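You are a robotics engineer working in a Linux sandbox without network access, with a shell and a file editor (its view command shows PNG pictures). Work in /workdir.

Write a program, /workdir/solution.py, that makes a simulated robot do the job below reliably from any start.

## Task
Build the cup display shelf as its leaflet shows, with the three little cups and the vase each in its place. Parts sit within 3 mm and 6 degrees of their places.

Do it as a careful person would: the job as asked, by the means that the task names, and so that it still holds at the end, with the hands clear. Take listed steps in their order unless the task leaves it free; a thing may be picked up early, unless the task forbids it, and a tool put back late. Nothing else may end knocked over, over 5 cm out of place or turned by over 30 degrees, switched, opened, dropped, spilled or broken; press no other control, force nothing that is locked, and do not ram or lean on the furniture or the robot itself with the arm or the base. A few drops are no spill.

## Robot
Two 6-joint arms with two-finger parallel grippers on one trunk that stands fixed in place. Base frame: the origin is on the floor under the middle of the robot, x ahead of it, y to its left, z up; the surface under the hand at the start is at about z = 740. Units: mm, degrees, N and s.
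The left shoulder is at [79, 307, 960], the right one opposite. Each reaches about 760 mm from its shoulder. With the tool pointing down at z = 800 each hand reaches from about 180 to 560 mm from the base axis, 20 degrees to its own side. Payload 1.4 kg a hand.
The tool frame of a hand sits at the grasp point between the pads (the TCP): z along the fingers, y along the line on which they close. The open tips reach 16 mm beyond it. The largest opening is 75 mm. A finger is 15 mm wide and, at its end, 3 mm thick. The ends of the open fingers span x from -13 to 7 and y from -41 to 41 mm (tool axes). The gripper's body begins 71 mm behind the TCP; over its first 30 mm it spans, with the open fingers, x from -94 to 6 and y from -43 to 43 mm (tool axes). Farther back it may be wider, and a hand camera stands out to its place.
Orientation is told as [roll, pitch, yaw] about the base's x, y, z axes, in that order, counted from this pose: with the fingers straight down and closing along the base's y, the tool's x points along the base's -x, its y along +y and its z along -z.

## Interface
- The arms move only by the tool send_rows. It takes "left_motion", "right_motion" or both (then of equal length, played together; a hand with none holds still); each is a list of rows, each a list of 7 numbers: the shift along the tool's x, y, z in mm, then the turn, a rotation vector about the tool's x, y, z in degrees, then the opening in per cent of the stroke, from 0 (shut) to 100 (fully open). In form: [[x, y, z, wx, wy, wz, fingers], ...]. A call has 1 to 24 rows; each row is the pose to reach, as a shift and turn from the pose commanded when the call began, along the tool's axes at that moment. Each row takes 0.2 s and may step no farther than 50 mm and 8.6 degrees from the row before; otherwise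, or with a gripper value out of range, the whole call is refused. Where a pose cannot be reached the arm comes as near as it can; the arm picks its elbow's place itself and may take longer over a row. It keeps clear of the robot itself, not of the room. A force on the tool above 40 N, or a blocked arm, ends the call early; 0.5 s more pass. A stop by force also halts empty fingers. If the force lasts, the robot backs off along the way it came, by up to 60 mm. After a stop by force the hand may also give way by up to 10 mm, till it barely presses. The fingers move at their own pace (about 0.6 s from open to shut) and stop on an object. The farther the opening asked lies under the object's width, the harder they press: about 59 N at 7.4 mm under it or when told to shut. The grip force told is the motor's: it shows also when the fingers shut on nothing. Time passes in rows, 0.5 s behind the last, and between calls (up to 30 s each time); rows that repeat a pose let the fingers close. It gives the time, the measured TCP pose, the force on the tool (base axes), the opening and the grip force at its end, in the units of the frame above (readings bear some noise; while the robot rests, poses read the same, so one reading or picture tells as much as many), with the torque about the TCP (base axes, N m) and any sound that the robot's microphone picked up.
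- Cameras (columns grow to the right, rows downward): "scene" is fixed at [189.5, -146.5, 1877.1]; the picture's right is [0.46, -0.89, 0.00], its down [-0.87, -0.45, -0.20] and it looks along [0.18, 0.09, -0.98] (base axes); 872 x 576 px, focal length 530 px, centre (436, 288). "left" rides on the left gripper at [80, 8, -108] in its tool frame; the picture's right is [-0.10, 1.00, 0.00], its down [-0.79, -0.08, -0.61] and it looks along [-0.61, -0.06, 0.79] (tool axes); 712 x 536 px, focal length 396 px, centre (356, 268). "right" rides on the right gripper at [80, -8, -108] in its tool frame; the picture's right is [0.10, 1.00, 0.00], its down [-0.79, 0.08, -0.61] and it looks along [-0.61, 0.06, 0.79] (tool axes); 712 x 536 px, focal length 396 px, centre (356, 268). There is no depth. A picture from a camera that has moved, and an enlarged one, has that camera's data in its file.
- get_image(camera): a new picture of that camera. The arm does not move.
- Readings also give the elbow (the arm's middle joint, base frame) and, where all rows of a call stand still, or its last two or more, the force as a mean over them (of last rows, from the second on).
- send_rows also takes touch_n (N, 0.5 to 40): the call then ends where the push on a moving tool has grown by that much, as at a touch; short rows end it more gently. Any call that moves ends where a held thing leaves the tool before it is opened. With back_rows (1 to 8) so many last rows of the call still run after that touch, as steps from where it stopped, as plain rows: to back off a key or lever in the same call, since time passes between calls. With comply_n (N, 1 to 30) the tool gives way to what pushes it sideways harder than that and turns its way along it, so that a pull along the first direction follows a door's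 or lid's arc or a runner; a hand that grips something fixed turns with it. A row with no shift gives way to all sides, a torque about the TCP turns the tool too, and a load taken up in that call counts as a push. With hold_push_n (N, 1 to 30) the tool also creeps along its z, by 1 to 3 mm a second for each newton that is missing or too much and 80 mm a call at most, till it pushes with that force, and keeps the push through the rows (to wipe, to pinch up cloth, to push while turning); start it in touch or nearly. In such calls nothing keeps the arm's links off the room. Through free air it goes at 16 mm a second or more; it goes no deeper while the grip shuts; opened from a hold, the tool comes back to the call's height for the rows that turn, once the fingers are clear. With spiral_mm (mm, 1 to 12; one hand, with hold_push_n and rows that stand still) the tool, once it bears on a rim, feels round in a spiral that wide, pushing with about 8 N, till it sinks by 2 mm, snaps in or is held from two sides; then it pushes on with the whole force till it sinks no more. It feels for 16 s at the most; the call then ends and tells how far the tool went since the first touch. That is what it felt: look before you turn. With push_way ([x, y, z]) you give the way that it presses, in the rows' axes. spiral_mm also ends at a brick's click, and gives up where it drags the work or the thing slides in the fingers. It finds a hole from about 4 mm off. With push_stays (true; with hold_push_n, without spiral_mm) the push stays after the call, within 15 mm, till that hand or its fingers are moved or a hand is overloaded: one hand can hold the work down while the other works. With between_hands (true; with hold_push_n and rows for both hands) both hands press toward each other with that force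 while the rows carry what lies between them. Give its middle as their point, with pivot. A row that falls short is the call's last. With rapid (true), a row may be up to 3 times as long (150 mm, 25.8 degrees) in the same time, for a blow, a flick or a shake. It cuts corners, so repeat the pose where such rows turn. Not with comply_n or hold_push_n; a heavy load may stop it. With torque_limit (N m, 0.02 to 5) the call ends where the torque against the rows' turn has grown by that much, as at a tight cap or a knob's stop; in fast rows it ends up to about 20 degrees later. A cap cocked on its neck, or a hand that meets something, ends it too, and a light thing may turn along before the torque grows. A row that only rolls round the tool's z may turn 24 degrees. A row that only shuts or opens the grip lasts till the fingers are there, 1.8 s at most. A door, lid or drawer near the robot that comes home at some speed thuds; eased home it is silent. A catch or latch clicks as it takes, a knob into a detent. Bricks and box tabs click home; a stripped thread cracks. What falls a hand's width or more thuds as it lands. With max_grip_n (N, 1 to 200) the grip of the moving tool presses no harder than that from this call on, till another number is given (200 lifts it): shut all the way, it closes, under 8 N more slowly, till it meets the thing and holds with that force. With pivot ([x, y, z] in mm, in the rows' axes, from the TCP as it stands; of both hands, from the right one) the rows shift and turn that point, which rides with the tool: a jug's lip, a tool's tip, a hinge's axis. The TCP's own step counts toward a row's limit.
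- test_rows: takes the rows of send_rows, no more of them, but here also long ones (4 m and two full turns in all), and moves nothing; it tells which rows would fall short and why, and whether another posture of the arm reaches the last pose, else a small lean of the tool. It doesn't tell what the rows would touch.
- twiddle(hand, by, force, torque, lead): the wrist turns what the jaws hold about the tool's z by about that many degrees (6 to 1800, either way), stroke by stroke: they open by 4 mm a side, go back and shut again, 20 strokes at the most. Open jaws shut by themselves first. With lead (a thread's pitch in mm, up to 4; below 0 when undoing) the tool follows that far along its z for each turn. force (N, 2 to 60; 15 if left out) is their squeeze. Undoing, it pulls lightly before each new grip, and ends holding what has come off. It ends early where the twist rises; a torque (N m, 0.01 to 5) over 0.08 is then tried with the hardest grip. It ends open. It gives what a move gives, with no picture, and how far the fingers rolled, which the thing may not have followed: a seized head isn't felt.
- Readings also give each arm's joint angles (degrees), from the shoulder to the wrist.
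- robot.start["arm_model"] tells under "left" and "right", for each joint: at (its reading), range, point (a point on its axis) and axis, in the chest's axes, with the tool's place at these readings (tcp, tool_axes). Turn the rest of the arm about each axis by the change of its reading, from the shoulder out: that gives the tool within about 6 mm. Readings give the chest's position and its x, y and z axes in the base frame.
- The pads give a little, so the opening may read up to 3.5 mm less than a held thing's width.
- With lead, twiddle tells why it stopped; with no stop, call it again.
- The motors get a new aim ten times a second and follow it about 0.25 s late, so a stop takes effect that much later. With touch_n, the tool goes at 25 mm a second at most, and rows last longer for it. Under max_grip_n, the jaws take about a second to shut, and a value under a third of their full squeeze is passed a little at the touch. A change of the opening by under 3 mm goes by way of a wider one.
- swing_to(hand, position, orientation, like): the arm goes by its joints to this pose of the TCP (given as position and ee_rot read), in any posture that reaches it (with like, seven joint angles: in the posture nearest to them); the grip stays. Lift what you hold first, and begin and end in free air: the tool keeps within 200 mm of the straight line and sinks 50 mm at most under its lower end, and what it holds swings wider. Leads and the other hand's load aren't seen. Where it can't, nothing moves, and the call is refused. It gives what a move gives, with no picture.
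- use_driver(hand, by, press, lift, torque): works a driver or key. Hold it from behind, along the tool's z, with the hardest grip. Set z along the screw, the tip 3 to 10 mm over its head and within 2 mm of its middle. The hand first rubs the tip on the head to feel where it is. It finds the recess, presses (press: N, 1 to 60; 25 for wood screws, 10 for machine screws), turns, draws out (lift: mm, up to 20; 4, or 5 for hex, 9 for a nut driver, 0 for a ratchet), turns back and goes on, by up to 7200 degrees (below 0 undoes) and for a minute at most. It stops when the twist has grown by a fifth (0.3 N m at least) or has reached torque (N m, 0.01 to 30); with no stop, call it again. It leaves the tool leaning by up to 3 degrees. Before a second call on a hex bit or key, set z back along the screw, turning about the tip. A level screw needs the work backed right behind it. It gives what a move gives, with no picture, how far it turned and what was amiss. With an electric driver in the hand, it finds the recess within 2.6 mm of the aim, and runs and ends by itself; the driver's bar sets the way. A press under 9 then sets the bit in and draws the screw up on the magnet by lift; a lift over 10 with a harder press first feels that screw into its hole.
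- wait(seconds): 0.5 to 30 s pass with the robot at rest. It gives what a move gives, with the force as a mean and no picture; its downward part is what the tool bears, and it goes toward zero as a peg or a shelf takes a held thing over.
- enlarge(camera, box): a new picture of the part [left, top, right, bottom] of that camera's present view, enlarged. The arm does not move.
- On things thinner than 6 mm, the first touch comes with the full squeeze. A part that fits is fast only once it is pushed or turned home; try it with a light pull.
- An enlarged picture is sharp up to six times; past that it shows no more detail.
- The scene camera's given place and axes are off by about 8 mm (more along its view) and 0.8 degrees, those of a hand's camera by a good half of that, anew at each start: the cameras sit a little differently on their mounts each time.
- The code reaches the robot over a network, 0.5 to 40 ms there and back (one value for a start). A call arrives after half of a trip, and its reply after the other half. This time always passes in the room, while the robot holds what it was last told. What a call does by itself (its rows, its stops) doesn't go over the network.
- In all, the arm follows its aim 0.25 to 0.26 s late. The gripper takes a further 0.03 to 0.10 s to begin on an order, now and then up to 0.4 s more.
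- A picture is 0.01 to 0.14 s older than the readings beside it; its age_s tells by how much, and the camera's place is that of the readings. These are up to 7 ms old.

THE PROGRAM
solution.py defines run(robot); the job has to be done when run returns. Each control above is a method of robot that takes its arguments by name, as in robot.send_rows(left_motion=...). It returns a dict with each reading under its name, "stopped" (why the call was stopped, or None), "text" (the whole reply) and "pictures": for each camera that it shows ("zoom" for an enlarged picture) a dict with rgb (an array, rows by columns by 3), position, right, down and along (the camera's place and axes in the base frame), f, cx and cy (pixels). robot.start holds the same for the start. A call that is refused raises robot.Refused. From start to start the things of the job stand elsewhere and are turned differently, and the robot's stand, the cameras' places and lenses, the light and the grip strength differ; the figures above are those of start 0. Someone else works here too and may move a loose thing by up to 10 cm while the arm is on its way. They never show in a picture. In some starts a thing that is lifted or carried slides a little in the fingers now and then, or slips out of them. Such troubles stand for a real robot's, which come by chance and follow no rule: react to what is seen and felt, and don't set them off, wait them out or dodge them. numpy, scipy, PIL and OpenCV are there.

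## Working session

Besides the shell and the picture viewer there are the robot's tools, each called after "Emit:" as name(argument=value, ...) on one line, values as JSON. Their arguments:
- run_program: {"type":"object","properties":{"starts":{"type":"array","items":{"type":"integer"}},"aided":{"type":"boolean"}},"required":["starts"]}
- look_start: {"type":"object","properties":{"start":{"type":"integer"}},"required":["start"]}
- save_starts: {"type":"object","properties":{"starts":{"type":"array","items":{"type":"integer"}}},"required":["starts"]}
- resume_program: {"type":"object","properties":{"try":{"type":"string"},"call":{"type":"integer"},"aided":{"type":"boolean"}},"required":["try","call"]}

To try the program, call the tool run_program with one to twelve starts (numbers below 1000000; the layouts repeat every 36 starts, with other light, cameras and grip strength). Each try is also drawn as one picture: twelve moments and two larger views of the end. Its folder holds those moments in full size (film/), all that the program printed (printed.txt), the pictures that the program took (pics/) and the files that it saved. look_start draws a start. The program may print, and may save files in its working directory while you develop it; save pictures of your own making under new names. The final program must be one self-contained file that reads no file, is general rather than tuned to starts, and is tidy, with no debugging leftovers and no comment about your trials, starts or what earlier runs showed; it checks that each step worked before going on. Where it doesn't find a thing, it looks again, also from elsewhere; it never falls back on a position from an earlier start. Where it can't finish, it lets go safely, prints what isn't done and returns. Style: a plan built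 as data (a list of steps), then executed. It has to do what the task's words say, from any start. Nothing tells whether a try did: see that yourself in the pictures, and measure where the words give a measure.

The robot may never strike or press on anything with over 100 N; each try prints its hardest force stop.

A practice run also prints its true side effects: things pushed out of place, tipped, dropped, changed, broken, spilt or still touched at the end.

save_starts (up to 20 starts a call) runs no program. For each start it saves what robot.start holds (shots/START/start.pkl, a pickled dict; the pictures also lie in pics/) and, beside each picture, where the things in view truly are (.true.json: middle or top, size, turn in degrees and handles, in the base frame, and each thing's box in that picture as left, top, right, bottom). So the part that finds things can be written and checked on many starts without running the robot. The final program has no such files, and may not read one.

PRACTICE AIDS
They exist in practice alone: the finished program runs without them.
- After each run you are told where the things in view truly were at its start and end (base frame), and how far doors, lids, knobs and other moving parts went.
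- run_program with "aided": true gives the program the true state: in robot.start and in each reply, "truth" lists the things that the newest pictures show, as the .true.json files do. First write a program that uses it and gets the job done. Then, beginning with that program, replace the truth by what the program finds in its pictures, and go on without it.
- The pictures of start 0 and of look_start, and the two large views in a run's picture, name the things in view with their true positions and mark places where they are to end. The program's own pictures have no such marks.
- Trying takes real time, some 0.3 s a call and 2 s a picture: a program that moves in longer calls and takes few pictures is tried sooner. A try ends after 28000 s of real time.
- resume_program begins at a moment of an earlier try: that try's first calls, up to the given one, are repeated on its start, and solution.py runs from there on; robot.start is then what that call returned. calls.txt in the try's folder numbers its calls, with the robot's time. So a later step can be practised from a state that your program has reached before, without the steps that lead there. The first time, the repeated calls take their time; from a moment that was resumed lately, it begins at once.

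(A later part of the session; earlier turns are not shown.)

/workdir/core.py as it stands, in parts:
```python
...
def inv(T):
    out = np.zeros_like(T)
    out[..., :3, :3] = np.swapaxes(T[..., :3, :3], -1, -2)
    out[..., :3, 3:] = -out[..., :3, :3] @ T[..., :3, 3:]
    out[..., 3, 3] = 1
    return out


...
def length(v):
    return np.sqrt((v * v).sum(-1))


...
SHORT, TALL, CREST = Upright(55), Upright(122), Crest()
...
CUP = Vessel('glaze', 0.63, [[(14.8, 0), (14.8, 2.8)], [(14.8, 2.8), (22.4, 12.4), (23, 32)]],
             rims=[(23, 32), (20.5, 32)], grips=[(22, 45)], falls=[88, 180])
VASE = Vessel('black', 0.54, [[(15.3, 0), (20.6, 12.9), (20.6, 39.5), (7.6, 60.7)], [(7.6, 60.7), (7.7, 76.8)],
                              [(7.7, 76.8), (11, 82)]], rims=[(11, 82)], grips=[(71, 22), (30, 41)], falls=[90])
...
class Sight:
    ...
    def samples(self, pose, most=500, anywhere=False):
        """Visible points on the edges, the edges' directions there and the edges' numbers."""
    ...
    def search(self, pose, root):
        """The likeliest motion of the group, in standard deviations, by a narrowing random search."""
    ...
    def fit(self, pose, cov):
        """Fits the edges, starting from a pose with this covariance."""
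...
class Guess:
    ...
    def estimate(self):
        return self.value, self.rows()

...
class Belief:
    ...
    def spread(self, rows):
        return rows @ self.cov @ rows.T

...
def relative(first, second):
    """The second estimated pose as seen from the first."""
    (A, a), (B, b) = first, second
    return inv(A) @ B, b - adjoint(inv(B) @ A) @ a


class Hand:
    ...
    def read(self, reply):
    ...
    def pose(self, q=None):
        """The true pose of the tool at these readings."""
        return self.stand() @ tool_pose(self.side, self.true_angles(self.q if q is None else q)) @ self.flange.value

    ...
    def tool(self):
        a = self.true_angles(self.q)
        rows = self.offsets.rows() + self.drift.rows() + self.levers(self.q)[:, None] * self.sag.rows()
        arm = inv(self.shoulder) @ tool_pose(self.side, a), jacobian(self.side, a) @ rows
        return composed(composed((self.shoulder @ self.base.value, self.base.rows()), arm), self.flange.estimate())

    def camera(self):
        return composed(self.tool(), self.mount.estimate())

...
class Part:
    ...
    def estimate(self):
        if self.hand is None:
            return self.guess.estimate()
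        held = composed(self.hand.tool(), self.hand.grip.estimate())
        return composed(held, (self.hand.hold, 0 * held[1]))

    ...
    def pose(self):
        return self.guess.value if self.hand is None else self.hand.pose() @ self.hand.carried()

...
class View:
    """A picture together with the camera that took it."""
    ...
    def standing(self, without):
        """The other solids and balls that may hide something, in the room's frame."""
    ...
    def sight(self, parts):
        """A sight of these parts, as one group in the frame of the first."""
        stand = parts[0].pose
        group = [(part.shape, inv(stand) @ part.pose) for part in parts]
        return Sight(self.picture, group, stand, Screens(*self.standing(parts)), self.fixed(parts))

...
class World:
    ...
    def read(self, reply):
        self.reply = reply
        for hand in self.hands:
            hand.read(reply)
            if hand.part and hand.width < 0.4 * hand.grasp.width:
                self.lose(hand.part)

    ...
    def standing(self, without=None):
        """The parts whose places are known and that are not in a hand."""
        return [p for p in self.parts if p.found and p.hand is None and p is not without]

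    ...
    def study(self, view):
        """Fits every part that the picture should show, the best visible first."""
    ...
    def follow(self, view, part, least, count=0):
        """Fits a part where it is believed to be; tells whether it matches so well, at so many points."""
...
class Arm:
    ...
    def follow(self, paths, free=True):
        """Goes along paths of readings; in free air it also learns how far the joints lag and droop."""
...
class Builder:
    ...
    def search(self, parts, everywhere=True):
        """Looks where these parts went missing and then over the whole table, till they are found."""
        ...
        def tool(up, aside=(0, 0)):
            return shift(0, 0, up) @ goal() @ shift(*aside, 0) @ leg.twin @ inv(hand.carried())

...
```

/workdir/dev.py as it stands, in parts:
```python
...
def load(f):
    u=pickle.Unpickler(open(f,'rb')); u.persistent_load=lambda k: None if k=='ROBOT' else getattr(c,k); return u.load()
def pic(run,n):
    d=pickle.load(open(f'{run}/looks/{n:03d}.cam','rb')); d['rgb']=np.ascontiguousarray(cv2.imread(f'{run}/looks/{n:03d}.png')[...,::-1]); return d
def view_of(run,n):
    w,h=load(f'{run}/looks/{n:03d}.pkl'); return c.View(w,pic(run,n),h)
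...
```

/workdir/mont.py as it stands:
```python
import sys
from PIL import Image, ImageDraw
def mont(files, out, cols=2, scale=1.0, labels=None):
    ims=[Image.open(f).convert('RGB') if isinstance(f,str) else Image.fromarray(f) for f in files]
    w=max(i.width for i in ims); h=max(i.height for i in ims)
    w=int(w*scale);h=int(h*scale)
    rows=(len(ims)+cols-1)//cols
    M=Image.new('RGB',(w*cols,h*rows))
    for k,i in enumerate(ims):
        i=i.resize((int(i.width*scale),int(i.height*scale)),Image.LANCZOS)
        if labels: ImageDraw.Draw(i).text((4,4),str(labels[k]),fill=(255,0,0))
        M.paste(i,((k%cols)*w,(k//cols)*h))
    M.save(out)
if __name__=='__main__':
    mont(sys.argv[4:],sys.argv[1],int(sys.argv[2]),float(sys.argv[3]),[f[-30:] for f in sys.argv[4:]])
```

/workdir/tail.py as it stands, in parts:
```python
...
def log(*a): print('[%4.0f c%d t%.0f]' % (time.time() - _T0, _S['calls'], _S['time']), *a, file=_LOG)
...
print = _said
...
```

Emit:
run_program(starts=[0,1,2,4,5,7,8,11])

```text
start 0: the program ran to its end; ended at 1353 s after 673 calls; force stops 0; side effects: none; picture: runs/016_start0/film.png
truly, at the start (base frame, mm): shelf plinth middle [469.0, -117.0, 751.0], turned -101.0 degrees; short upright middle [391.0, 254.0, 783.0], turned -69.0 degrees; short upright middle [409.0, 207.0, 783.0], turned -69.0 degrees; tall upright middle [466.0, 282.0, 817.0], turned -69.0 degrees; short upright middle [502.0, 189.0, 783.0], turned -69.0 degrees; tall upright middle [484.0, 236.0, 817.0], turned -69.0 degrees; short upright middle [519.0, 142.0, 783.0], turned -69.0 degrees; four-slot board middle [598.0, -53.0, 746.0], turned -93.0 degrees; three-slot board middle [322.0, -120.0, 746.0], turned -97.0 degrees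; long top board middle [380.0, -438.0, 746.0], turned 84.0 degrees; end crest middle [454.0, 368.0, 760.0], turned 132.0 degrees; end crest middle [349.0, 30.0, 760.0], turned -123.0 degrees; thimble cup middle [286.0, -248.0, 756.0], turned -85.0 degrees; little vase middle [526.0, -457.0, 781.0], turned 121.0 degrees; thimble cup middle [604.0, -481.0, 756.0], turned 176.0 degrees; thimble cup middle [551.0, -343.0, 756.0], turned 178.0 degrees
truly, at the end (base frame, mm): shelf plinth middle [469.0, -117.0, 751.0], turned -101.0 degrees; short upright middle [459.0, -171.0, 923.0], turned -101.0 degrees; short upright middle [466.0, -137.0, 789.0], turned -101.0 degrees; tall upright middle [448.0, -230.0, 823.0], turned -101.0 degrees; short upright middle [471.0, -112.0, 856.0], turned -101.0 degrees; tall upright middle [487.0, -29.0, 890.0], turned -101.0 degrees; short upright middle [491.0, -4.0, 789.0], turned -101.0 degrees; four-slot board middle [479.0, -71.0, 823.0], turned -101.0 degrees; three-slot board middle [459.0, -171.0, 890.0], turned 79.0 degrees; long top board middle [473.0, -100.0, 957.0], turned 79.0 degrees; end crest middle [491.0, -6.0, 972.0], turned 78.0 degrees; end crest middle [455.0, -193.0, 972.0], turned -101.0 degrees; little vase middle [459.0, -184.0, 803.0], turned 10.0 degrees; thimble cup middle [477.0, -71.0, 845.0], turned 159.0 degrees; thimble cup middle [471.0, -99.0, 979.0], turned -158.0 degrees
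three-slot board: stopped in row 7 (right hand): the held thing left the tool; the commanded pose is now the measured one
second middle upright: there is no way to grip it
second middle upright: there is no way to grip it
The shelf is built.

start 1: the program ran to its end; ended at 1380 s after 646 calls; force stops 0; side effects: none; picture: runs/016_start1/film.png
truly, at the start (base frame, mm): shelf plinth middle [324.0, -43.0, 751.0], turned -95.0 degrees; short upright middle [321.0, 338.0, 783.0], turned -85.0 degrees; short upright middle [325.0, 288.0, 783.0], turned -85.0 degrees; tall upright middle [400.0, 345.0, 817.0], turned -85.0 degrees; short upright middle [409.0, 245.0, 783.0], turned -85.0 degrees; tall upright middle [405.0, 295.0, 817.0], turned -85.0 degrees; short upright middle [413.0, 195.0, 783.0], turned -85.0 degrees; four-slot board middle [509.0, 48.0, 746.0], turned -96.0 degrees; three-slot board middle [458.0, -217.0, 746.0], turned -63.0 degrees; long top board middle [340.0, -456.0, 746.0], turned 56.0 degrees; end crest middle [422.0, 50.0, 760.0], turned 172.0 degrees; thimble cup middle [213.0, 4.0, 756.0], turned -71.0 degrees; little vase middle [214.0, -267.0, 781.0], turned -179.0 degrees; thimble cup middle [217.0, -84.0, 756.0], turned 109.0 degrees; thimble cup middle [347.0, -282.0, 756.0], turned 143.0 degrees; slotted parts holder middle [367.0, 267.0, 748.0], turned -85.0 degrees
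truly, at the end (base frame, mm): shelf plinth middle [324.0, -43.0, 751.0], turned -95.0 degrees; short upright middle [326.0, -39.0, 856.0], turned 85.0 degrees; short upright middle [320.0, -98.0, 923.0], turned -95.0 degrees; tall upright middle [315.0, -157.0, 823.0], turned -95.0 degrees; short upright middle [323.0, -63.0, 789.0], turned -95.0 degrees; tall upright middle [333.0, 46.0, 890.0], turned -95.0 degrees; short upright middle [335.0, 72.0, 789.0], turned -95.0 degrees; four-slot board middle [329.0, 4.0, 823.0], turned -95.0 degrees; three-slot board middle [320.0, -98.0, 890.0], turned -95.0 degrees; long top board middle [326.0, -26.0, 957.0], turned 85.0 degrees; end crest middle [334.0, 69.0, 972.0], turned -94.0 degrees; end crest middle [319.0, -121.0, 972.0], turned -96.0 degrees; little vase middle [317.0, -110.0, 803.0], turned 11.0 degrees; thimble cup middle [329.0, 3.0, 845.0], turned -86.0 degrees; thimble cup middle [326.0, -27.0, 979.0], turned 132.0 degrees; slotted parts holder middle [367.0, 267.0, 748.0], turned -85.0 degrees
top upright: it does not go home
The shelf is built.

start 2: the program ran to its end; ended at 1972 s after 835 calls; force stops 0; side effects: none; picture: runs/016_start2/film.png
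truly, at the start (base frame, mm): shelf plinth middle [486.0, -129.0, 751.0], turned -103.0 degrees; short upright middle [465.0, 247.0, 783.0], turned -95.0 degrees; short upright middle [461.0, 198.0, 783.0], turned -95.0 degrees; tall upright middle [545.0, 240.0, 817.0], turned -95.0 degrees; short upright middle [536.0, 141.0, 783.0], turned -95.0 degrees; tall upright middle [540.0, 191.0, 817.0], turned -95.0 degrees; short upright middle [532.0, 91.0, 783.0], turned -95.0 degrees; four-slot board middle [636.0, 2.0, 746.0], turned -97.0 degrees; three-slot board middle [640.0, -205.0, 746.0], turned -102.0 degrees; long top board middle [400.0, -543.0, 746.0], turned 101.0 degrees; end crest middle [368.0, 150.0, 760.0], turned -160.0 degrees; end crest middle [531.0, 284.0, 762.0], turned 46.0 degrees; thimble cup middle [358.0, -253.0, 756.0], turned 144.0 degrees; little vase middle [502.0, -415.0, 781.0], turned 34.0 degrees; thimble cup middle [540.0, -495.0, 756.0], turned -105.0 degrees; thimble cup middle [591.0, -347.0, 756.0], turned 37.0 degrees
truly, at the end (base frame, mm): shelf plinth middle [486.0, -129.0, 751.0], turned -103.0 degrees; short upright middle [487.0, -124.0, 856.0], turned -103.0 degrees; short upright middle [481.0, -149.0, 789.0], turned -102.0 degrees; tall upright middle [460.0, -242.0, 823.0], turned -103.0 degrees; short upright middle [473.0, -183.0, 923.0], turned -103.0 degrees; tall upright middle [506.0, -42.0, 890.0], turned -103.0 degrees; short upright middle [511.0, -17.0, 789.0], turned -103.0 degrees; four-slot board middle [496.0, -83.0, 823.0], turned -103.0 degrees; three-slot board middle [473.0, -183.0, 890.0], turned -103.0 degrees; long top board middle [489.0, -112.0, 957.0], turned -103.0 degrees;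 end crest middle [511.0, -19.0, 972.0], turned -103.0 degrees; thimble cup middle [495.0, -83.0, 778.0], turned 48.0 degrees; little vase middle [471.0, -194.0, 803.0], turned 62.0 degrees; thimble cup middle [497.0, -83.0, 845.0], turned 169.0 degrees; thimble cup middle [488.0, -113.0, 979.0], turned 50.0 degrees
right crest: it is not to be seen
right crest: it is not to be seen
right crest: it is not to be seen
Not done: right crest

start 4: the program ran to its end; ended at 1210 s after 592 calls; force stops 0; side effects: none; picture: runs/016_start4/film.png
truly, at the start (base frame, mm): shelf plinth middle [469.0, -44.0, 751.0], turned -95.0 degrees; short upright middle [395.0, 349.0, 783.0], turned -91.0 degrees; short upright middle [395.0, 299.0, 783.0], turned -91.0 degrees; tall upright middle [475.0, 349.0, 817.0], turned -91.0 degrees; short upright middle [474.0, 249.0, 783.0], turned -91.0 degrees; tall upright middle [475.0, 299.0, 817.0], turned -91.0 degrees; short upright middle [474.0, 199.0, 783.0], turned -91.0 degrees; four-slot board middle [585.0, 80.0, 746.0], turned -90.0 degrees; three-slot board middle [340.0, -118.0, 746.0], turned 116.0 degrees; long top board middle [330.0, -338.0, 746.0], turned -91.0 degrees; end crest middle [567.0, 387.0, 760.0], turned -65.0 degrees; end crest middle [348.0, 32.0, 760.0], turned -74.0 degrees; thimble cup middle [502.0, -476.0, 756.0], turned 142.0 degrees; little vase middle [551.0, -371.0, 781.0], turned 96.0 degrees; thimble cup middle [604.0, -139.0, 756.0], turned 86.0 degrees; thimble cup middle [438.0, -395.0, 756.0], turned -25.0 degrees
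truly, at the end (base frame, mm): shelf plinth middle [469.0, -44.0, 751.0], turned -94.0 degrees; short upright middle [468.0, -64.0, 789.0], turned -94.0 degrees; short upright middle [466.0, -99.0, 923.0], turned -94.0 degrees; tall upright middle [461.0, -158.0, 823.0], turned -94.0 degrees; short upright middle [470.0, -39.0, 856.0], turned -94.0 degrees; tall upright middle [476.0, 46.0, 890.0], turned 86.0 degrees; short upright middle [478.0, 70.0, 789.0], turned -94.0 degrees; four-slot board middle [473.0, 3.0, 823.0], turned -94.0 degrees; three-slot board middle [466.0, -99.0, 890.0], turned -94.0 degrees; long top board middle [471.0, -26.0, 957.0], turned -94.0 degrees; end crest middle [477.0, 69.0, 972.0], turned -93.0 degrees; end crest middle [465.0, -122.0, 972.0], turned -94.0 degrees; little vase middle [465.0, -110.0, 803.0], turned 37.0 degrees; thimble cup middle [473.0, 3.0, 845.0], turned 82.0 degrees; thimble cup middle [470.0, -26.0, 979.0], turned -45.0 degrees; little tea tin middle [350.0, -755.0, 753.0], turned -120.0 degrees
vase: it does not lie as it did
The shelf is built.

start 5: the program ran to its end; ended at 1254 s after 643 calls; force stops 0; side effects: none; picture: runs/016_start5/film.png
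truly, at the start (base frame, mm): shelf plinth middle [467.0, 37.0, 751.0], turned 121.0 degrees; short upright middle [485.0, 375.0, 783.0], turned -90.0 degrees; short upright middle [485.0, 325.0, 783.0], turned -90.0 degrees; tall upright middle [565.0, 375.0, 817.0], turned -90.0 degrees; short upright middle [565.0, 275.0, 783.0], turned -90.0 degrees; tall upright middle [565.0, 325.0, 817.0], turned -90.0 degrees; short upright middle [565.0, 225.0, 783.0], turned -90.0 degrees; four-slot board middle [650.0, 60.0, 746.0], turned -89.0 degrees; three-slot board middle [650.0, -127.0, 746.0], turned -87.0 degrees; long top board middle [436.0, -305.0, 746.0], turned 80.0 degrees; end crest middle [383.0, 253.0, 760.0], turned 51.0 degrees; end crest middle [528.0, 453.0, 760.0], turned -81.0 degrees; thimble cup middle [577.0, -164.0, 756.0], turned -99.0 degrees; little vase middle [640.0, -251.0, 781.0], turned 58.0 degrees; thimble cup middle [555.0, -486.0, 756.0], turned -84.0 degrees; thimble cup middle [578.0, -341.0, 756.0], turned 124.0 degrees
truly, at the end (base frame, mm): shelf plinth middle [467.0, 37.0, 751.0], turned 121.0 degrees; short upright middle [457.0, 54.0, 789.0], turned -58.0 degrees; short upright middle [469.0, 32.0, 856.0], turned -58.0 degrees; tall upright middle [514.0, -40.0, 890.0], turned 121.0 degrees; short upright middle [438.0, 84.0, 923.0], turned -59.0 degrees; tall upright middle [407.0, 135.0, 823.0], turned -59.0 degrees; short upright middle [527.0, -61.0, 789.0], turned -58.0 degrees; four-slot board middle [492.0, -4.0, 823.0], turned -58.0 degrees; three-slot board middle [438.0, 84.0, 890.0], turned -59.0 degrees; long top board middle [476.0, 22.0, 957.0], turned 121.0 degrees; end crest middle [426.0, 104.0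, 972.0], turned 121.0 degrees; end crest middle [526.0, -60.0, 972.0], turned 121.0 degrees; thimble cup middle [490.0, -4.0, 778.0], turned -84.0 degrees; little vase middle [432.0, 95.0, 803.0], turned 155.0 degrees; thimble cup middle [491.0, -6.0, 845.0], turned -37.0 degrees; thimble cup middle [476.0, 22.0, 979.0], turned 117.0 degrees
four-slot board: the fingers do not get round it
four-slot board: the fingers do not get round it
The shelf is built.

start 7: the program ran to its end; ended at 1265 s after 610 calls; force stops 0; side effects: none; picture: runs/016_start7/film.png
truly, at the start (base frame, mm): shelf plinth middle [404.0, -81.0, 751.0], turned -87.0 degrees; short upright middle [504.0, 256.0, 783.0], turned -86.0 degrees; short upright middle [508.0, 206.0, 783.0], turned -86.0 degrees; tall upright middle [584.0, 262.0, 817.0], turned -86.0 degrees; short upright middle [591.0, 162.0, 783.0], turned -86.0 degrees; tall upright middle [588.0, 212.0, 817.0], turned -86.0 degrees; short upright middle [595.0, 113.0, 783.0], turned -86.0 degrees; four-slot board middle [585.0, -24.0, 746.0], turned -92.0 degrees; three-slot board middle [510.0, -202.0, 746.0], turned -90.0 degrees; long top board middle [357.0, -357.0, 746.0], turned -74.0 degrees; end crest middle [308.0, 34.0, 760.0], turned -5.0 degrees; end crest middle [418.0, 164.0, 760.0], turned -59.0 degrees; thimble cup middle [585.0, -329.0, 756.0], turned -17.0 degrees; little vase middle [593.0, -582.0, 781.0], turned 87.0 degrees; thimble cup middle [555.0, -451.0, 756.0], turned -58.0 degrees; slotted parts holder middle [550.0, 184.0, 748.0], turned -86.0 degrees
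truly, at the end (base frame, mm): shelf plinth middle [404.0, -81.0, 751.0], turned -87.0 degrees; short upright middle [405.0, -101.0, 789.0], turned -87.0 degrees; short upright middle [404.0, -76.0, 856.0], turned -87.0 degrees; tall upright middle [410.0, -196.0, 823.0], turned -87.0 degrees; short upright middle [408.0, -136.0, 923.0], turned -87.0 degrees; tall upright middle [400.0, 9.0, 890.0], turned -87.0 degrees; short upright middle [398.0, 34.0, 789.0], turned -87.0 degrees; four-slot board middle [402.0, -34.0, 823.0], turned 93.0 degrees; three-slot board middle [408.0, -136.0, 890.0], turned -87.0 degrees; long top board middle [404.0, -64.0, 957.0], turned -87.0 degrees; end crest middle [410.0, -159.0, 972.0], turned -87.0 degrees; end crest middle [398.0, 31.0, 972.0], turned -86.0 degrees; little vase middle [408.0, -148.0, 803.0], turned 55.0 degrees; thimble cup middle [402.0, -35.0, 845.0], turned -30.0 degrees; thimble cup middle [404.0, -64.0, 979.0], turned -25.0 degrees
four-slot board: it does not lie as it did
four-slot board: it does not lie as it did
The shelf is built.

start 8: the program ran to its end; ended at 1137 s after 526 calls; force stops 0; side effects: none; picture: runs/016_start8/film.png
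truly, at the start (base frame, mm): shelf plinth middle [486.0, -42.0, 751.0], turned -88.0 degrees; short upright middle [489.0, 398.0, 783.0], turned -92.0 degrees; short upright middle [487.0, 348.0, 783.0], turned -92.0 degrees; tall upright middle [568.0, 395.0, 817.0], turned -92.0 degrees; short upright middle [565.0, 295.0, 783.0], turned -92.0 degrees; tall upright middle [567.0, 345.0, 817.0], turned -92.0 degrees; short upright middle [563.0, 246.0, 783.0], turned -92.0 degrees; four-slot board middle [603.0, 83.0, 746.0], turned -94.0 degrees; three-slot board middle [592.0, -100.0, 746.0], turned -88.0 degrees; long top board middle [351.0, -172.0, 746.0], turned 91.0 degrees; end crest middle [386.0, 37.0, 760.0], turned -59.0 degrees; end crest middle [348.0, 360.0, 760.0], turned 113.0 degrees; thimble cup middle [559.0, -310.0, 756.0], turned -83.0 degrees; little vase middle [479.0, -440.0, 781.0], turned -42.0 degrees; thimble cup middle [472.0, -289.0, 756.0], turned -99.0 degrees; thimble cup middle [349.0, -434.0, 756.0], turned 151.0 degrees
truly, at the end (base frame, mm): shelf plinth middle [486.0, -42.0, 751.0], turned -88.0 degrees; short upright middle [486.0, -37.0, 856.0], turned -88.0 degrees; short upright middle [486.0, -62.0, 789.0], turned -88.0 degrees; tall upright middle [483.0, 48.0, 890.0], turned -88.0 degrees; short upright middle [488.0, -98.0, 923.0], turned -88.0 degrees; tall upright middle [490.0, -157.0, 823.0], turned -88.0 degrees; short upright middle [482.0, 73.0, 789.0], turned -88.0 degrees; four-slot board middle [484.0, 6.0, 823.0], turned -88.0 degrees; three-slot board middle [488.0, -97.0, 890.0], turned 92.0 degrees; long top board middle [485.0, -25.0, 957.0], turned 92.0 degrees; end crest middle [482.0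, 71.0, 972.0], turned -88.0 degrees; end crest middle [488.0, -120.0, 972.0], turned -88.0 degrees; thimble cup middle [483.0, 5.0, 778.0], turned -66.0 degrees; little vase middle [487.0, -109.0, 803.0], turned 5.0 degrees; thimble cup middle [483.0, 5.0, 845.0], turned -112.0 degrees; thimble cup middle [484.0, -26.0, 979.0], turned -168.0 degrees
three-slot board: it does not lie as it did
The shelf is built.

start 11: the program ran to its end; ended at 1135 s after 532 calls; force stops 0; side effects: none; picture: runs/016_start11/film.png
truly, at the start (base frame, mm): shelf plinth middle [423.0, -55.0, 751.0], turned 91.0 degrees; short upright middle [456.0, 423.0, 783.0], turned -104.0 degrees; short upright middle [443.0, 375.0, 783.0], turned -104.0 degrees; tall upright middle [533.0, 403.0, 817.0], turned -104.0 degrees; short upright middle [508.0, 306.0, 783.0], turned -104.0 degrees; tall upright middle [521.0, 355.0, 817.0], turned -104.0 degrees; short upright middle [496.0, 258.0, 783.0], turned -104.0 degrees; four-slot board middle [530.0, 78.0, 746.0], turned -89.0 degrees; three-slot board middle [523.0, -166.0, 746.0], turned -96.0 degrees; long top board middle [276.0, -271.0, 746.0], turned -92.0 degrees; end crest middle [258.0, 90.0, 760.0], turned -131.0 degrees; end crest middle [318.0, 356.0, 760.0], turned -76.0 degrees; thimble cup middle [296.0, -108.0, 756.0], turned 165.0 degrees; little vase middle [481.0, -309.0, 781.0], turned 48.0 degrees; thimble cup middle [391.0, -300.0, 756.0], turned 153.0 degrees; thimble cup middle [352.0, -475.0, 756.0], turned -151.0 degrees
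truly, at the end (base frame, mm): shelf plinth middle [423.0, -55.0, 751.0], turned 91.0 degrees; short upright middle [422.0, 0.0, 923.0], turned -88.0 degrees; short upright middle [424.0, -60.0, 856.0], turned 91.0 degrees; tall upright middle [425.0, -145.0, 890.0], turned 91.0 degrees; short upright middle [423.0, -35.0, 789.0], turned 91.0 degrees; tall upright middle [420.0, 60.0, 823.0], turned 91.0 degrees; short upright middle [426.0, -170.0, 789.0], turned 91.0 degrees; four-slot board middle [425.0, -102.0, 823.0], turned -89.0 degrees; three-slot board middle [422.0, 0.0, 890.0], turned -88.0 degrees; long top board middle [424.0, -73.0, 957.0], turned -89.0 degrees; end crest middle [422.0, 23.0, 972.0], turned 91.0 degrees; end crest middle [426.0, -168.0, 972.0], turned -89.0 degrees; thimble cup middle [424.0, -103.0, 778.0], turned 60.0 degrees; little vase middle [421.0, 12.0, 803.0], turned 81.0 degrees; thimble cup middle [424.0, -102.0, 845.0], turned 145.0 degrees; thimble cup middle [423.0, -73.0, 979.0], turned -24.0 degrees
The shelf is built.
```

View /workdir/runs/016_start11/film.png

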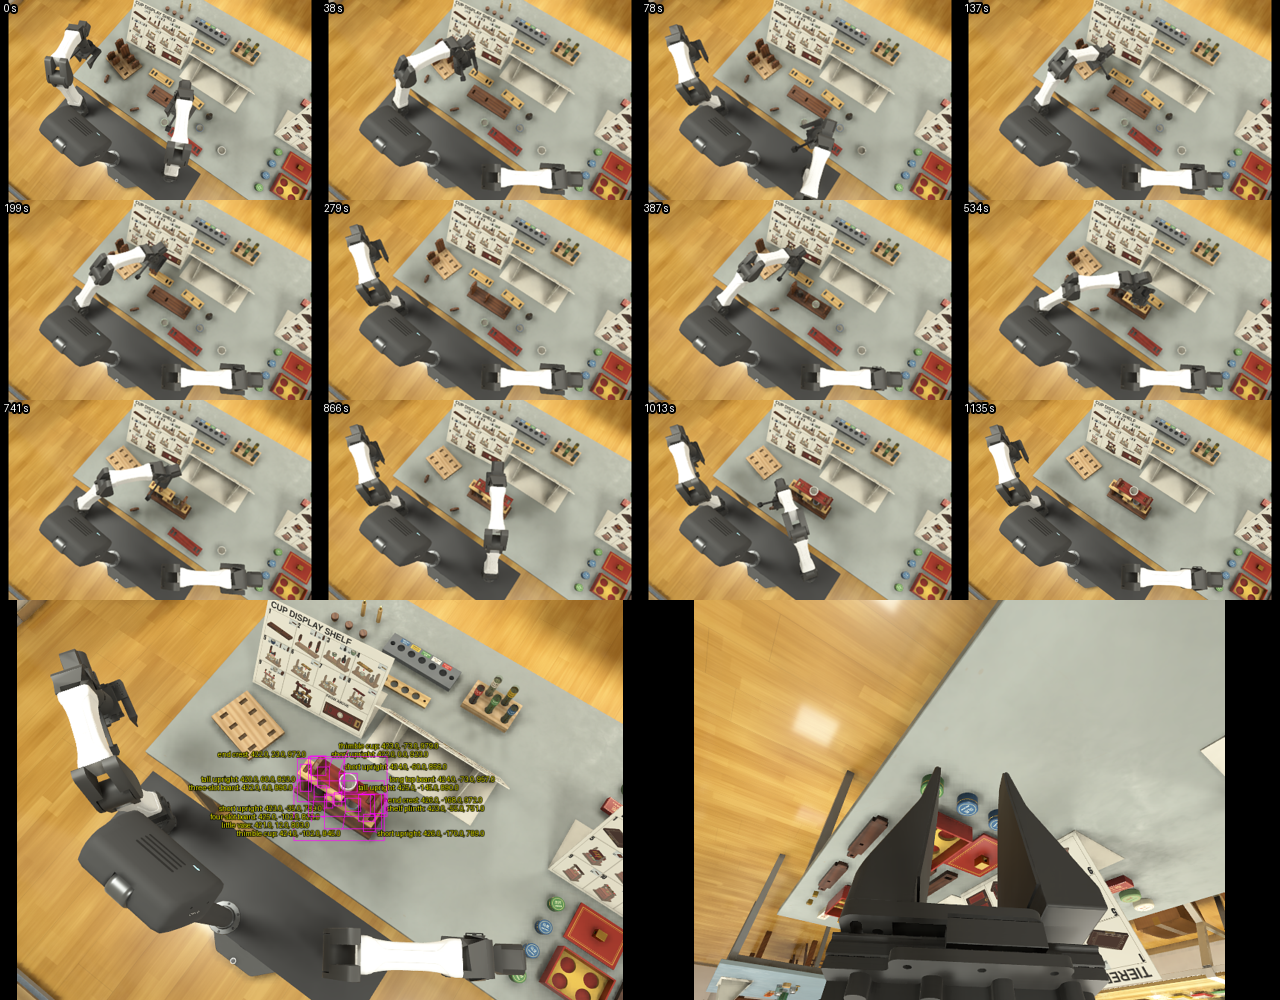

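```bash
cd /workdir && cp -r src src_bak3 && for s in 0 1 2 4 5 7 8 11; do echo "== $s $(tail -1 runs/016_start$s/log.txt | cut -c1-22)" $(grep " end \(cup\|vase\)" runs/016_start$s/log.txt | sed -E 's/.*end ([a-z]+)[0-9]+ True \[[^]]*\]/\1/; s/ +/ /g'); done; grep -h "SAID" runs/016_start*/log.txt | cut -c1-110
```

```text
== 0 [1970 c673 t1353] end  vase [68.2 1.7 22.4] cup [-47.7 0.1 22.4] cup [-46.7 -0.9 89.2] cup [-17.6 -1.1 223.2]
== 1 [1966 c646 t1380] end  vase [67.9 -1.7 22.1] cup [-15.6 0.5 223.2] cup [-47.9 -1.1 22.4] cup [-46. 0.8 89.2]
== 2 [2502 c835 t1972] end  vase [67.3 -0.3 22.4] cup [-16.7 -1.3 223.5] cup [-47.9 0.8 89.4] cup [-46.5 -1.1 22.5]
== 4 [1806 c592 t1210] end  vase [66.5 0.3 22.4] cup [-17.6 -0.3 223.4] cup [-47.6 -0. 89.2] cup [-46.4 -1.1 22.5]
== 5 [1859 c643 t1254] end  vase [67.6 0. 22.4] cup [-49.1 1.4 89.2] cup [-17.2 -0.1 223.5] cup [-47.5 1.4 22.4]
== 7 [1888 c610 t1265] end  vase [67.6 0.5 22.3] cup [-17.1 0.8 223.3] cup [-46.7 0. 89.3] cup [-47.8 -1.2 22.1]
== 8 [1679 c526 t1137] end  vase [67.6 -1.5 22.3] cup [-16. -0.4 223.3] cup [-46.5 -1.4 89.3] cup [-46.6 -1.4 22.4]
== 11 [1651 c532 t1135] end  vase [67.3 0.5 22.2] cup [-47.7 0.5 22.3] cup [-47.1 0.2 89.2] cup [-17.8 0.5 223.2]
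[1279 c390 t817] SAID three-slot board: stopped in row 7 (right hand): the held thing left the tool; the comma
[1414 c450 t916] SAID second middle upright: there is no way to grip it
[1438 c459 t938] SAID second middle upright: there is no way to grip it
[1970 c673 t1353] SAID The shelf is built.
[1554 c494 t1059] SAID top upright: it does not go home
[1966 c646 t1380] SAID The shelf is built.
[1651 c532 t1135] SAID The shelf is built.
[1991 c665 t1500] SAID right crest: it is not to be seen
[2201 c735 t1697] SAID right crest: it is not to be seen
[2410 c806 t1895] SAID right crest: it is not to be seen
[2502 c835 t1972] SAID Not done: right crest
[ 791 c170 t391] SAID vase: it does not lie as it did
[1806 c592 t1210] SAID The shelf is built.
[ 864 c217 t458] SAID four-slot board: the fingers do not get round it
[ 889 c229 t480] SAID four-slot board: the fingers do not get round it
[1859 c643 t1254] SAID The shelf is built.
[ 292 c31 t111] SAID four-slot board: it does not lie as it did
[1007 c241 t558] SAID four-slot board: it does not lie as it did
[1888 c610 t1265] SAID The shelf is built.
[1183 c331 t729] SAID three-slot board: it does not lie as it did
[1679 c526 t1137] SAID The shelf is built.
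```

```bash
cd /workdir && export OMP_NUM_THREADS=1 && cat > ves.py <<'E'
from dev import *
from core import *
import re,sys
for run in sorted(glob.glob(f'runs/{sys.argv[1]}_start*')):
    L=open(run+'/log.txt').read().split('\n'); cur=None; res=[]
    for i,l in enumerate(L):
        m=re.search(r'TRANSFER (cup|vase)(\d+) (\w+) (w\d+) .*tilt \d+>(\d+).*GOAL',l)
        if 'TRANSFER' in l: cur=m
        if cur and re.search(r'jaws [1-9]',l):
            before=max(int(x) for k in L[:i] for x in re.findall(r'\] look (\d+)',k)); o=[]
            for n in (before,before+1,before+4):
                w,h=load(f'{run}/looks/{n+1:03d}.pkl' if n>before else f'{run}/looks/{n:03d}.pkl') if n<len(glob.glob(run+'/looks/*.pkl')) else (w,h)
                if n==before: v=view_of(run,n); w=v.world; w.study(v)
                p=w.parts[int(cur.group(2))]; d=(inv(w.plinth.pose)@p.pose); t=d[:3,3]; x=min((-47.5,67.5,-17.5),key=lambda x:abs(x-t[0])); z=min((22,89,223),key=lambda z:abs(z-t[2]))
                o.append(t-(x,0,z))
                if n==before: tool=inv(w.plinth.pose)@p.hand.pose(); tilt=np.degrees(np.arccos(d[2,2]))
            R=tool[:2,1]/length(tool[:2,1]); sh=(o[2]-o[0])[:2]
            print(run[-2:],cur.group(1),cur.group(4),'t'+cur.group(5),'held',o[0].round(1),'lean %.1f'%tilt,'after',o[2][:2].round(1),'shift along jaws %.1f across %.1f'%(sh@R,sh@[-R[1],R[0]])); cur=None
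E
python ves.py 016
```

```text
t0 cup w45 t10 held [-0.7  0.6 -0.1] lean 0.2 after [-0.5  0.1] shift along jaws -0.2 across 0.4
t0 vase w22 t20 held [-0.6  0.7  1.1] lean 0.3 after [0.1 1.6] shift along jaws -0.1 across 1.2
t0 cup w45 t30 held [ 1.5  0.3 -0.3] lean 0.2 after [ 1.5 -0.7] shift along jaws 0.1 across 1.1
t0 cup w45 t30 held [-0.4 -0.6  0.1] lean 0.1 after [-0.1 -1. ] shift along jaws 0.0 across 0.5
t1 cup w45 t10 held [-0.7 -0.3  0.2] lean 0.2 after [-0.6 -0.7] shift along jaws -0.1 across 0.4
t1 vase w22 t20 held [ 0.4 -0.3  1.3] lean 0.1 after [-0.4 -1.3] shift along jaws 0.5 across -1.2
t1 cup w45 t0 held [ 1.2 -0.1 -0.2] lean 0.0 after [1.2 0.1] shift along jaws -0.1 across 0.2
t1 cup w45 t20 held [1.5 0.9 0.8] lean 0.1 after [2.  0.5] shift along jaws -0.1 across 0.6
11 cup w45 t0 held [0.3 0.2 0.2] lean 0.2 after [0.1 0.3] shift along jaws -0.2 across 0.1
11 vase w22 t0 held [-0.2  0.5  1. ] lean 0.3 after [-0.5  0.2] shift along jaws 0.1 across -0.5
11 cup w45 t0 held [ 0.6 -0.3  0.7] lean 0.1 after [ 0.7 -0.1] shift along jaws -0.2 across 0.2
11 cup w45 t20 held [0.4 0.1 0.5] lean 0.1 after [0.  0.7] shift along jaws 0.0 across 0.7
t2 cup w45 t10 held [ 0.7 -0.8  0. ] lean 0.4 after [ 1.  -1.1] shift along jaws -0.2 across 0.2
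t2 vase w22 t0 held [-0.6  0.5  0.9] lean 0.2 after [-0.8 -0.2] shift along jaws 0.5 across -0.5
t2 cup w45 t10 held [-0.2  0.1  0.4] lean 0.6 after [0.  0.4] shift along jaws 0.1 across 0.3
t2 cup w45 t20 held [ 0.1 -1.1 -0.3] lean 0.2 after [ 0.3 -1.6] shift along jaws 0.0 across 0.5
t4 cup w45 t20 held [ 0.3 -0.4  0.5] lean 0.1 after [ 0.8 -1. ] shift along jaws 0.0 across 0.8
t4 vase w22 t40 held [-1.1  0.3  0.7] lean 0.1 after [-1.   0.7] shift along jaws 0.1 across -0.4
t4 cup w45 t50 held [-2.   2.   1.9] lean 1.3 after [-2.8 -0.6] shift along jaws 2.3 across 1.3
t4 cup w45 t20 held [ 0.3  0.3 -0.4] lean 0.4 after [-0.3 -0.5] shift along jaws 0.1 across 1.0
t4 cup w45 t30 held [-0.2  0.   1.3] lean 0.1 after [ 0.  -0.3] shift along jaws 0.0 across 0.4
t5 cup w45 t20 held [ 0.1  0.6 -0.2] lean 0.3 after [0.  1.2] shift along jaws -0.1 across 0.6
t5 vase w22 t30 held [-0.5  0.5  0.8] lean 0.2 after [ 0.5 -0.2] shift along jaws -0.0 across -1.2
t5 cup w45 t20 held [-1.3  0.5 -0.1] lean 0.3 after [-1.3  1.3] shift along jaws -0.0 across 0.8
t5 cup w45 t30 held [ 0.6 -0.6  0.4] lean 0.4 after [ 0.5 -0.2] shift along jaws -0.0 across 0.4
t7 cup w45 t30 held [-0.1 -0.5  0.1] lean 0.2 after [-0.1 -0.9] shift along jaws -0.0 across 0.4
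t7 vase w22 t40 held [0.2 0.6 0.7] lean 0.2 after [0.5 0.9] shift along jaws -0.0 across -0.4
t7 cup w45 t10 held [0.8 0.1 0.4] lean 0.3 after [0.9 0. ] shift along jaws -0.1 across 0.1
t7 cup w45 t20 held [-0.1  0.9  0.9] lean 0.0 after [0.2 0.4] shift along jaws -0.0 across 0.6
t8 cup w45 t20 held [ 0.7 -0.3 -0.1] lean 0.1 after [ 0.7 -1.1] shift along jaws -0.0 across 0.9
t8 vase w22 t0 held [ 0.5 -0.8  0.8] lean 0.0 after [-0.2 -1.4] shift along jaws 0.1 across -0.9
t8 cup w45 t20 held [ 0.5 -1.  -0.1] lean 0.3 after [ 0.8 -1.5] shift along jaws -0.0 across 0.7
t8 cup w45 t40 held [ 1.3 -0.2  0.7] lean 0.3 after [ 1.3 -0.6] shift along jaws -0.4 across 0.0
```

```bash
cd /workdir && export OMP_NUM_THREADS=1 && cat > cal3.py <<'E'
from dev import *
from core import *
import re,sys
res={}
for run in sorted(glob.glob('runs/016_start*')):
    for n in range(10,len(glob.glob(run+'/looks/*.png')),2):
        w,h=load(f'{run}/looks/{n:03d}.pkl')
        if h is None: continue
        C=h.camera()[0]; near=[p for p in w.standing() if length(p.middle-C[:3,3])<190 and (inv(C)@[*p.middle,1])[2]>0.8*length(p.middle-C[:3,3]) and p.shape in (CUP,VASE,CREST,SHORT,TALL) and p.pose[2,2]>.9]
        if not near: continue
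        v=View(w,pic(run,n),h)
        for p in w.standing():
            if isinstance(p.shape,Slab) and length(p.middle-C[:3,3])<300 and len(v.sight([p]).samples(inv(C)@p.pose)[0])>60: w.follow(v,p,.8)
        for p in near:
            pose,rows=relative(v.camera(),p.estimate()); S=w.belief.spread(rows)
            if S[2,2]>.3**2: continue
            f=v.sight([p]).fit(pose,S+np.diag([4,4,4,0,0,0]))
            if f and f.match>.7 and f.count>90:
                d=(v.camera()[0]@f.pose-p.pose)[:3,3]; ray=p.middle-C[:3,3]; res.setdefault(p.name,[]).append((d[2],d[2]/ray[2]*100,ray[2]))
for k,x in res.items():
    x=np.array(x); x=x[x[:,2]<-60]; print(k,len(x),'dz',np.percentile(x[:,0],[25,50,75]),'% too far',np.percentile(x[:,1],[25,50,75]))
E
time python cal3.py
```

```text
short upright 67 dz [-0.42 -0.06  0.16] % too far [-0.2   0.06  0.37]
cup 32 dz [-0.18 -0.09  0.12] % too far [-0.13  0.07  0.12]
tall upright 19 dz [-0.13 -0.04  0.06] % too far [-0.05  0.04  0.09]
crest 6 dz [-0.73 -0.44  0.07] % too far [-0.06  0.38  0.62]
vase 4 dz [0.45 0.51 0.74] % too far [-0.78 -0.6  -0.47]
real	0m12.916s
user	0m12.646s
sys	0m0.212s
```

```bash
cd /workdir && sed -n '/c36[0-9] .*===== three-slot/,/c47[0-9] /p' runs/016_start0/log.txt | grep -v "ease\|travel\|jaws" | sed -E 's/^\[ *[0-9]+ (c[0-9]+) t[0-9]+\]/\1/; s/ F \[[^]]*\]//; s/dq \[[^]]*\]//; s/ +/ /g' | cut -c1-150 | tail -n +6 | head -50
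```

```text
(no output)
```

```bash
cd /workdir && cat > lg.sh <<'E'
#!/bin/bash
# lg.sh run start firstcall lastcall [exclude-regex]
awk -v a=$3 -v b=$4 '{ if (match($0,/ c[0-9]+ t/)) { c=substr($0,RSTART+2,RLENGTH-4)+0; if (c>=a && c<=b) print } }' runs/$1_start$2/log.txt | grep -v "${5:-ease\|travel\|jaws}" | sed -E 's/^\[ *[0-9]+ (c[0-9]+) t[0-9]+\]/\1/; s/ F \[[^]]*\]//; s/dq \[[^]]*\]//; s/ +/ /g; s/ snapshot at call.*//' | cut -c1-190
E
./lg.sh 016 0 372 475 "ease\|travel\|jaws\|slide"
```

```text
c377 look 92 left 8 good short10(0.88 n172 d0.5)
c377 ===== three-slot board
c377 TRANSFER three3 right w56 depth 15 tilt 10>10 [ 313. -126. 740.] -> [ 449. -177. 884.] GOAL q [ 41. 43. 11. -43. -6. 43.] [ 8. 30. -3. -27. 10. -109.]
c382 look 93 right 7 good three3(0.98 n397 d0.1)
c384 look 94 right 4 good three3(0.97 n459 d0.0)
c389 REPLY send_rows stopped in row 7 (right hand): the held thing left the tool; the commanded pose is now the measured one stopped in row 7 (right hand): the held thing left the tool; the 
c390 REPLY swing_to None 
c390 SAID three-slot board: stopped in row 7 (right hand): the held thing left the tool; the commanded pose is now the measured one
c392 look 95 right 9 good +three3[ 316 -122 740]
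c392 ===== three-slot board
c392 TRANSFER three3 right w56 depth 15 tilt 10>10 [ 316. -122. 740.] -> [ 449. -177. 884.] GOAL q [ 42. 44. 10. -43. -6. 42.] [ 8. 31. -4. -27. 10. -109.]
c394 look 96 right 6 good three3(0.97 n394 d0.0) !tall7(0.54 n41 d0.0)
c396 look 97 right 4 good three3(0.97 n462 d0.0)
c402 look 98 right 6 good three3(0.98 n394 d0.7) !tall7(0.47 n17 d0.0)
c405 look 99 right 2 good three3(0.95 n394 d0.7)
c411 look 100 right 2 good three3(0.93 n394 d7.3)
c414 look 101 right 2 good three3(0.94 n394 d2.2)
c416 look 102 right 2 good three3(0.94 n393 d1.2)
c421 look 103 right 2 good three3(0.95 n393 d1.2)
c429 look 104 right 2 good three3(0.95 n393 d0.3)
c434 look 105 right 2 good three3(0.95 n392 d1.0) short10(0.90 n63 d14.6)
c437 look 106 right 2 good three3(0.95 n391 d1.7)
c441 look 107 right 1 good three3(0.97 n392 d0.1) !short10(0.48 n65 d0.0)
c446 look 108 right 7 good three3(0.97 n330 d5.4) short10(0.91 n121 d4.0)
c446 ===== second middle upright
c448 look 109 right 12 good three3(0.98 n416 d1.5) !short10(0.21 n108 d1.3)
c450 look 110 right 11 good three3(0.95 n316 d0.0) short10(0.57 n80 d4.2)
c450 SAID second middle upright: there is no way to grip it
c450 ===== second middle upright
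c452 look 111 right 11 good three3(0.98 n368 d0.1) !short10(0.25 n132 d0.1)
c454 look 112 right 10 good three3(0.97 n323 d0.0) !short10(0.37 n100 d0.0)
c457 look 113 right 10 good three3(0.96 n184 d0.0) !short10(0.09 n146 d0.0)
c459 look 114 right 14 good three3(0.95 n58 d0.1)
c459 SAID second middle upright: there is no way to grip it
c461 look 115 right 15 good three3(0.96 n358 d0.0) +short10[ 462 -119 830]
c461 ===== three-slot board
c461 TRANSFER three3 right w56 depth 15 tilt 10>10 [ 450. -178. 884.] -> [ 449. -177. 884.] GOAL q [ 6. 29. -2. -27. 10. -105.] [ 6. 29. -2. -27. 10. -105.]
c464 look 116 right 6 good three3(0.99 n284 d0.0)
c466 look 117 right 5 good three3(0.99 n338 d0.0)
c473 look 118 right 1 good three3(0.97 n353 d0.8)
c475 look 119 right 1 good three3(0.97 n353 d0.0)
```

```bash
cd /workdir && python mont.py /tmp/m.png 3 0.62 runs/016_start0/looks/{099,104,105,108,109,115}.jpg; ./lg.sh 016 0 405 446 "zzz" | cut -c1-100 | grep -v look
```

```text
c406 slide r x1 way 23 err [-0.8 -0.8 -3.1] 0.4deg w55.5
c410 ease r x5 way 23 err [-0.4 -0.4 -0.7] 0.1deg w55.5
c412 slide r x1 way 8 err [-1.2 -0.1 -0.6] 0.3deg w55.5
c413 ease r x2 way 8 err [-0.3 0.3 -0.1] 0.2deg w55.5
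c415 ease r x1 way 2 err [0.1 0.2 0.3] 0.1deg w55.5
c417 slide r x1 free way 11 err [-1.1 0.5 2.4] 0.2deg w55.5
c418 slide r x1 free way 5 err [0.9 1.1 4.6] 0.7deg w55.5
c419 slide r x1 way 7 err [ 0. 0.6 -0.4] 0.3deg w55.5
c420 ease r x2 way 7 err [ 0.1 0.2 -0.4] 0.3deg w55.5
c422 slide r x1 free way 10 err [0.6 0.3 3.7] 0.4deg w55.5
c423 slide r x1 free way 6 err [1.1 0.6 5. ] 0.7deg w55.5
c424 slide r x1 way 7 err [-1.9 1.4 -2.9] 0.4deg w55.5
c428 ease r x5 way 6 err [-0.1 -0. -0.1] 0.0deg w55.5
c430 slide r x1 free way 10 err [2.1 1. 4.1] 0.5deg w55.5
c431 slide r x1 free way 7 err [2.3 1.4 5.9] 0.8deg w55.5
c432 slide r x1 way 6 err [-1.4 -0.3 -1.8] 0.3deg w55.5
c433 ease r x2 way 6 err [-0.4 -0.3 -0.5] 0.1deg w55.5
c435 slide r x1 way 9 err [1.1 0.3 1.1] 0.2deg w55.5
c436 ease r x2 way 9 err [-0.5 0.3 -0.6] 0.2deg w55.5
c440 ease r x3 way 2 err [-0.4 -0.2 0.5] 0.1deg w55.5
c442 slide r x1 free way 10 err [-0.6 -0.7 -1.1] 0.3deg w55.5
c443 slide r x1 free way 6 err [ 0.2 -0.3 1.9] 0.1deg w55.5
c444 jaws 75 w75.0 N 0.1
c445 slide r x1 free way 49 err [ 0.2 -0.7 1. ] 0.2deg w75.0
c446 ===== second middle upright
```

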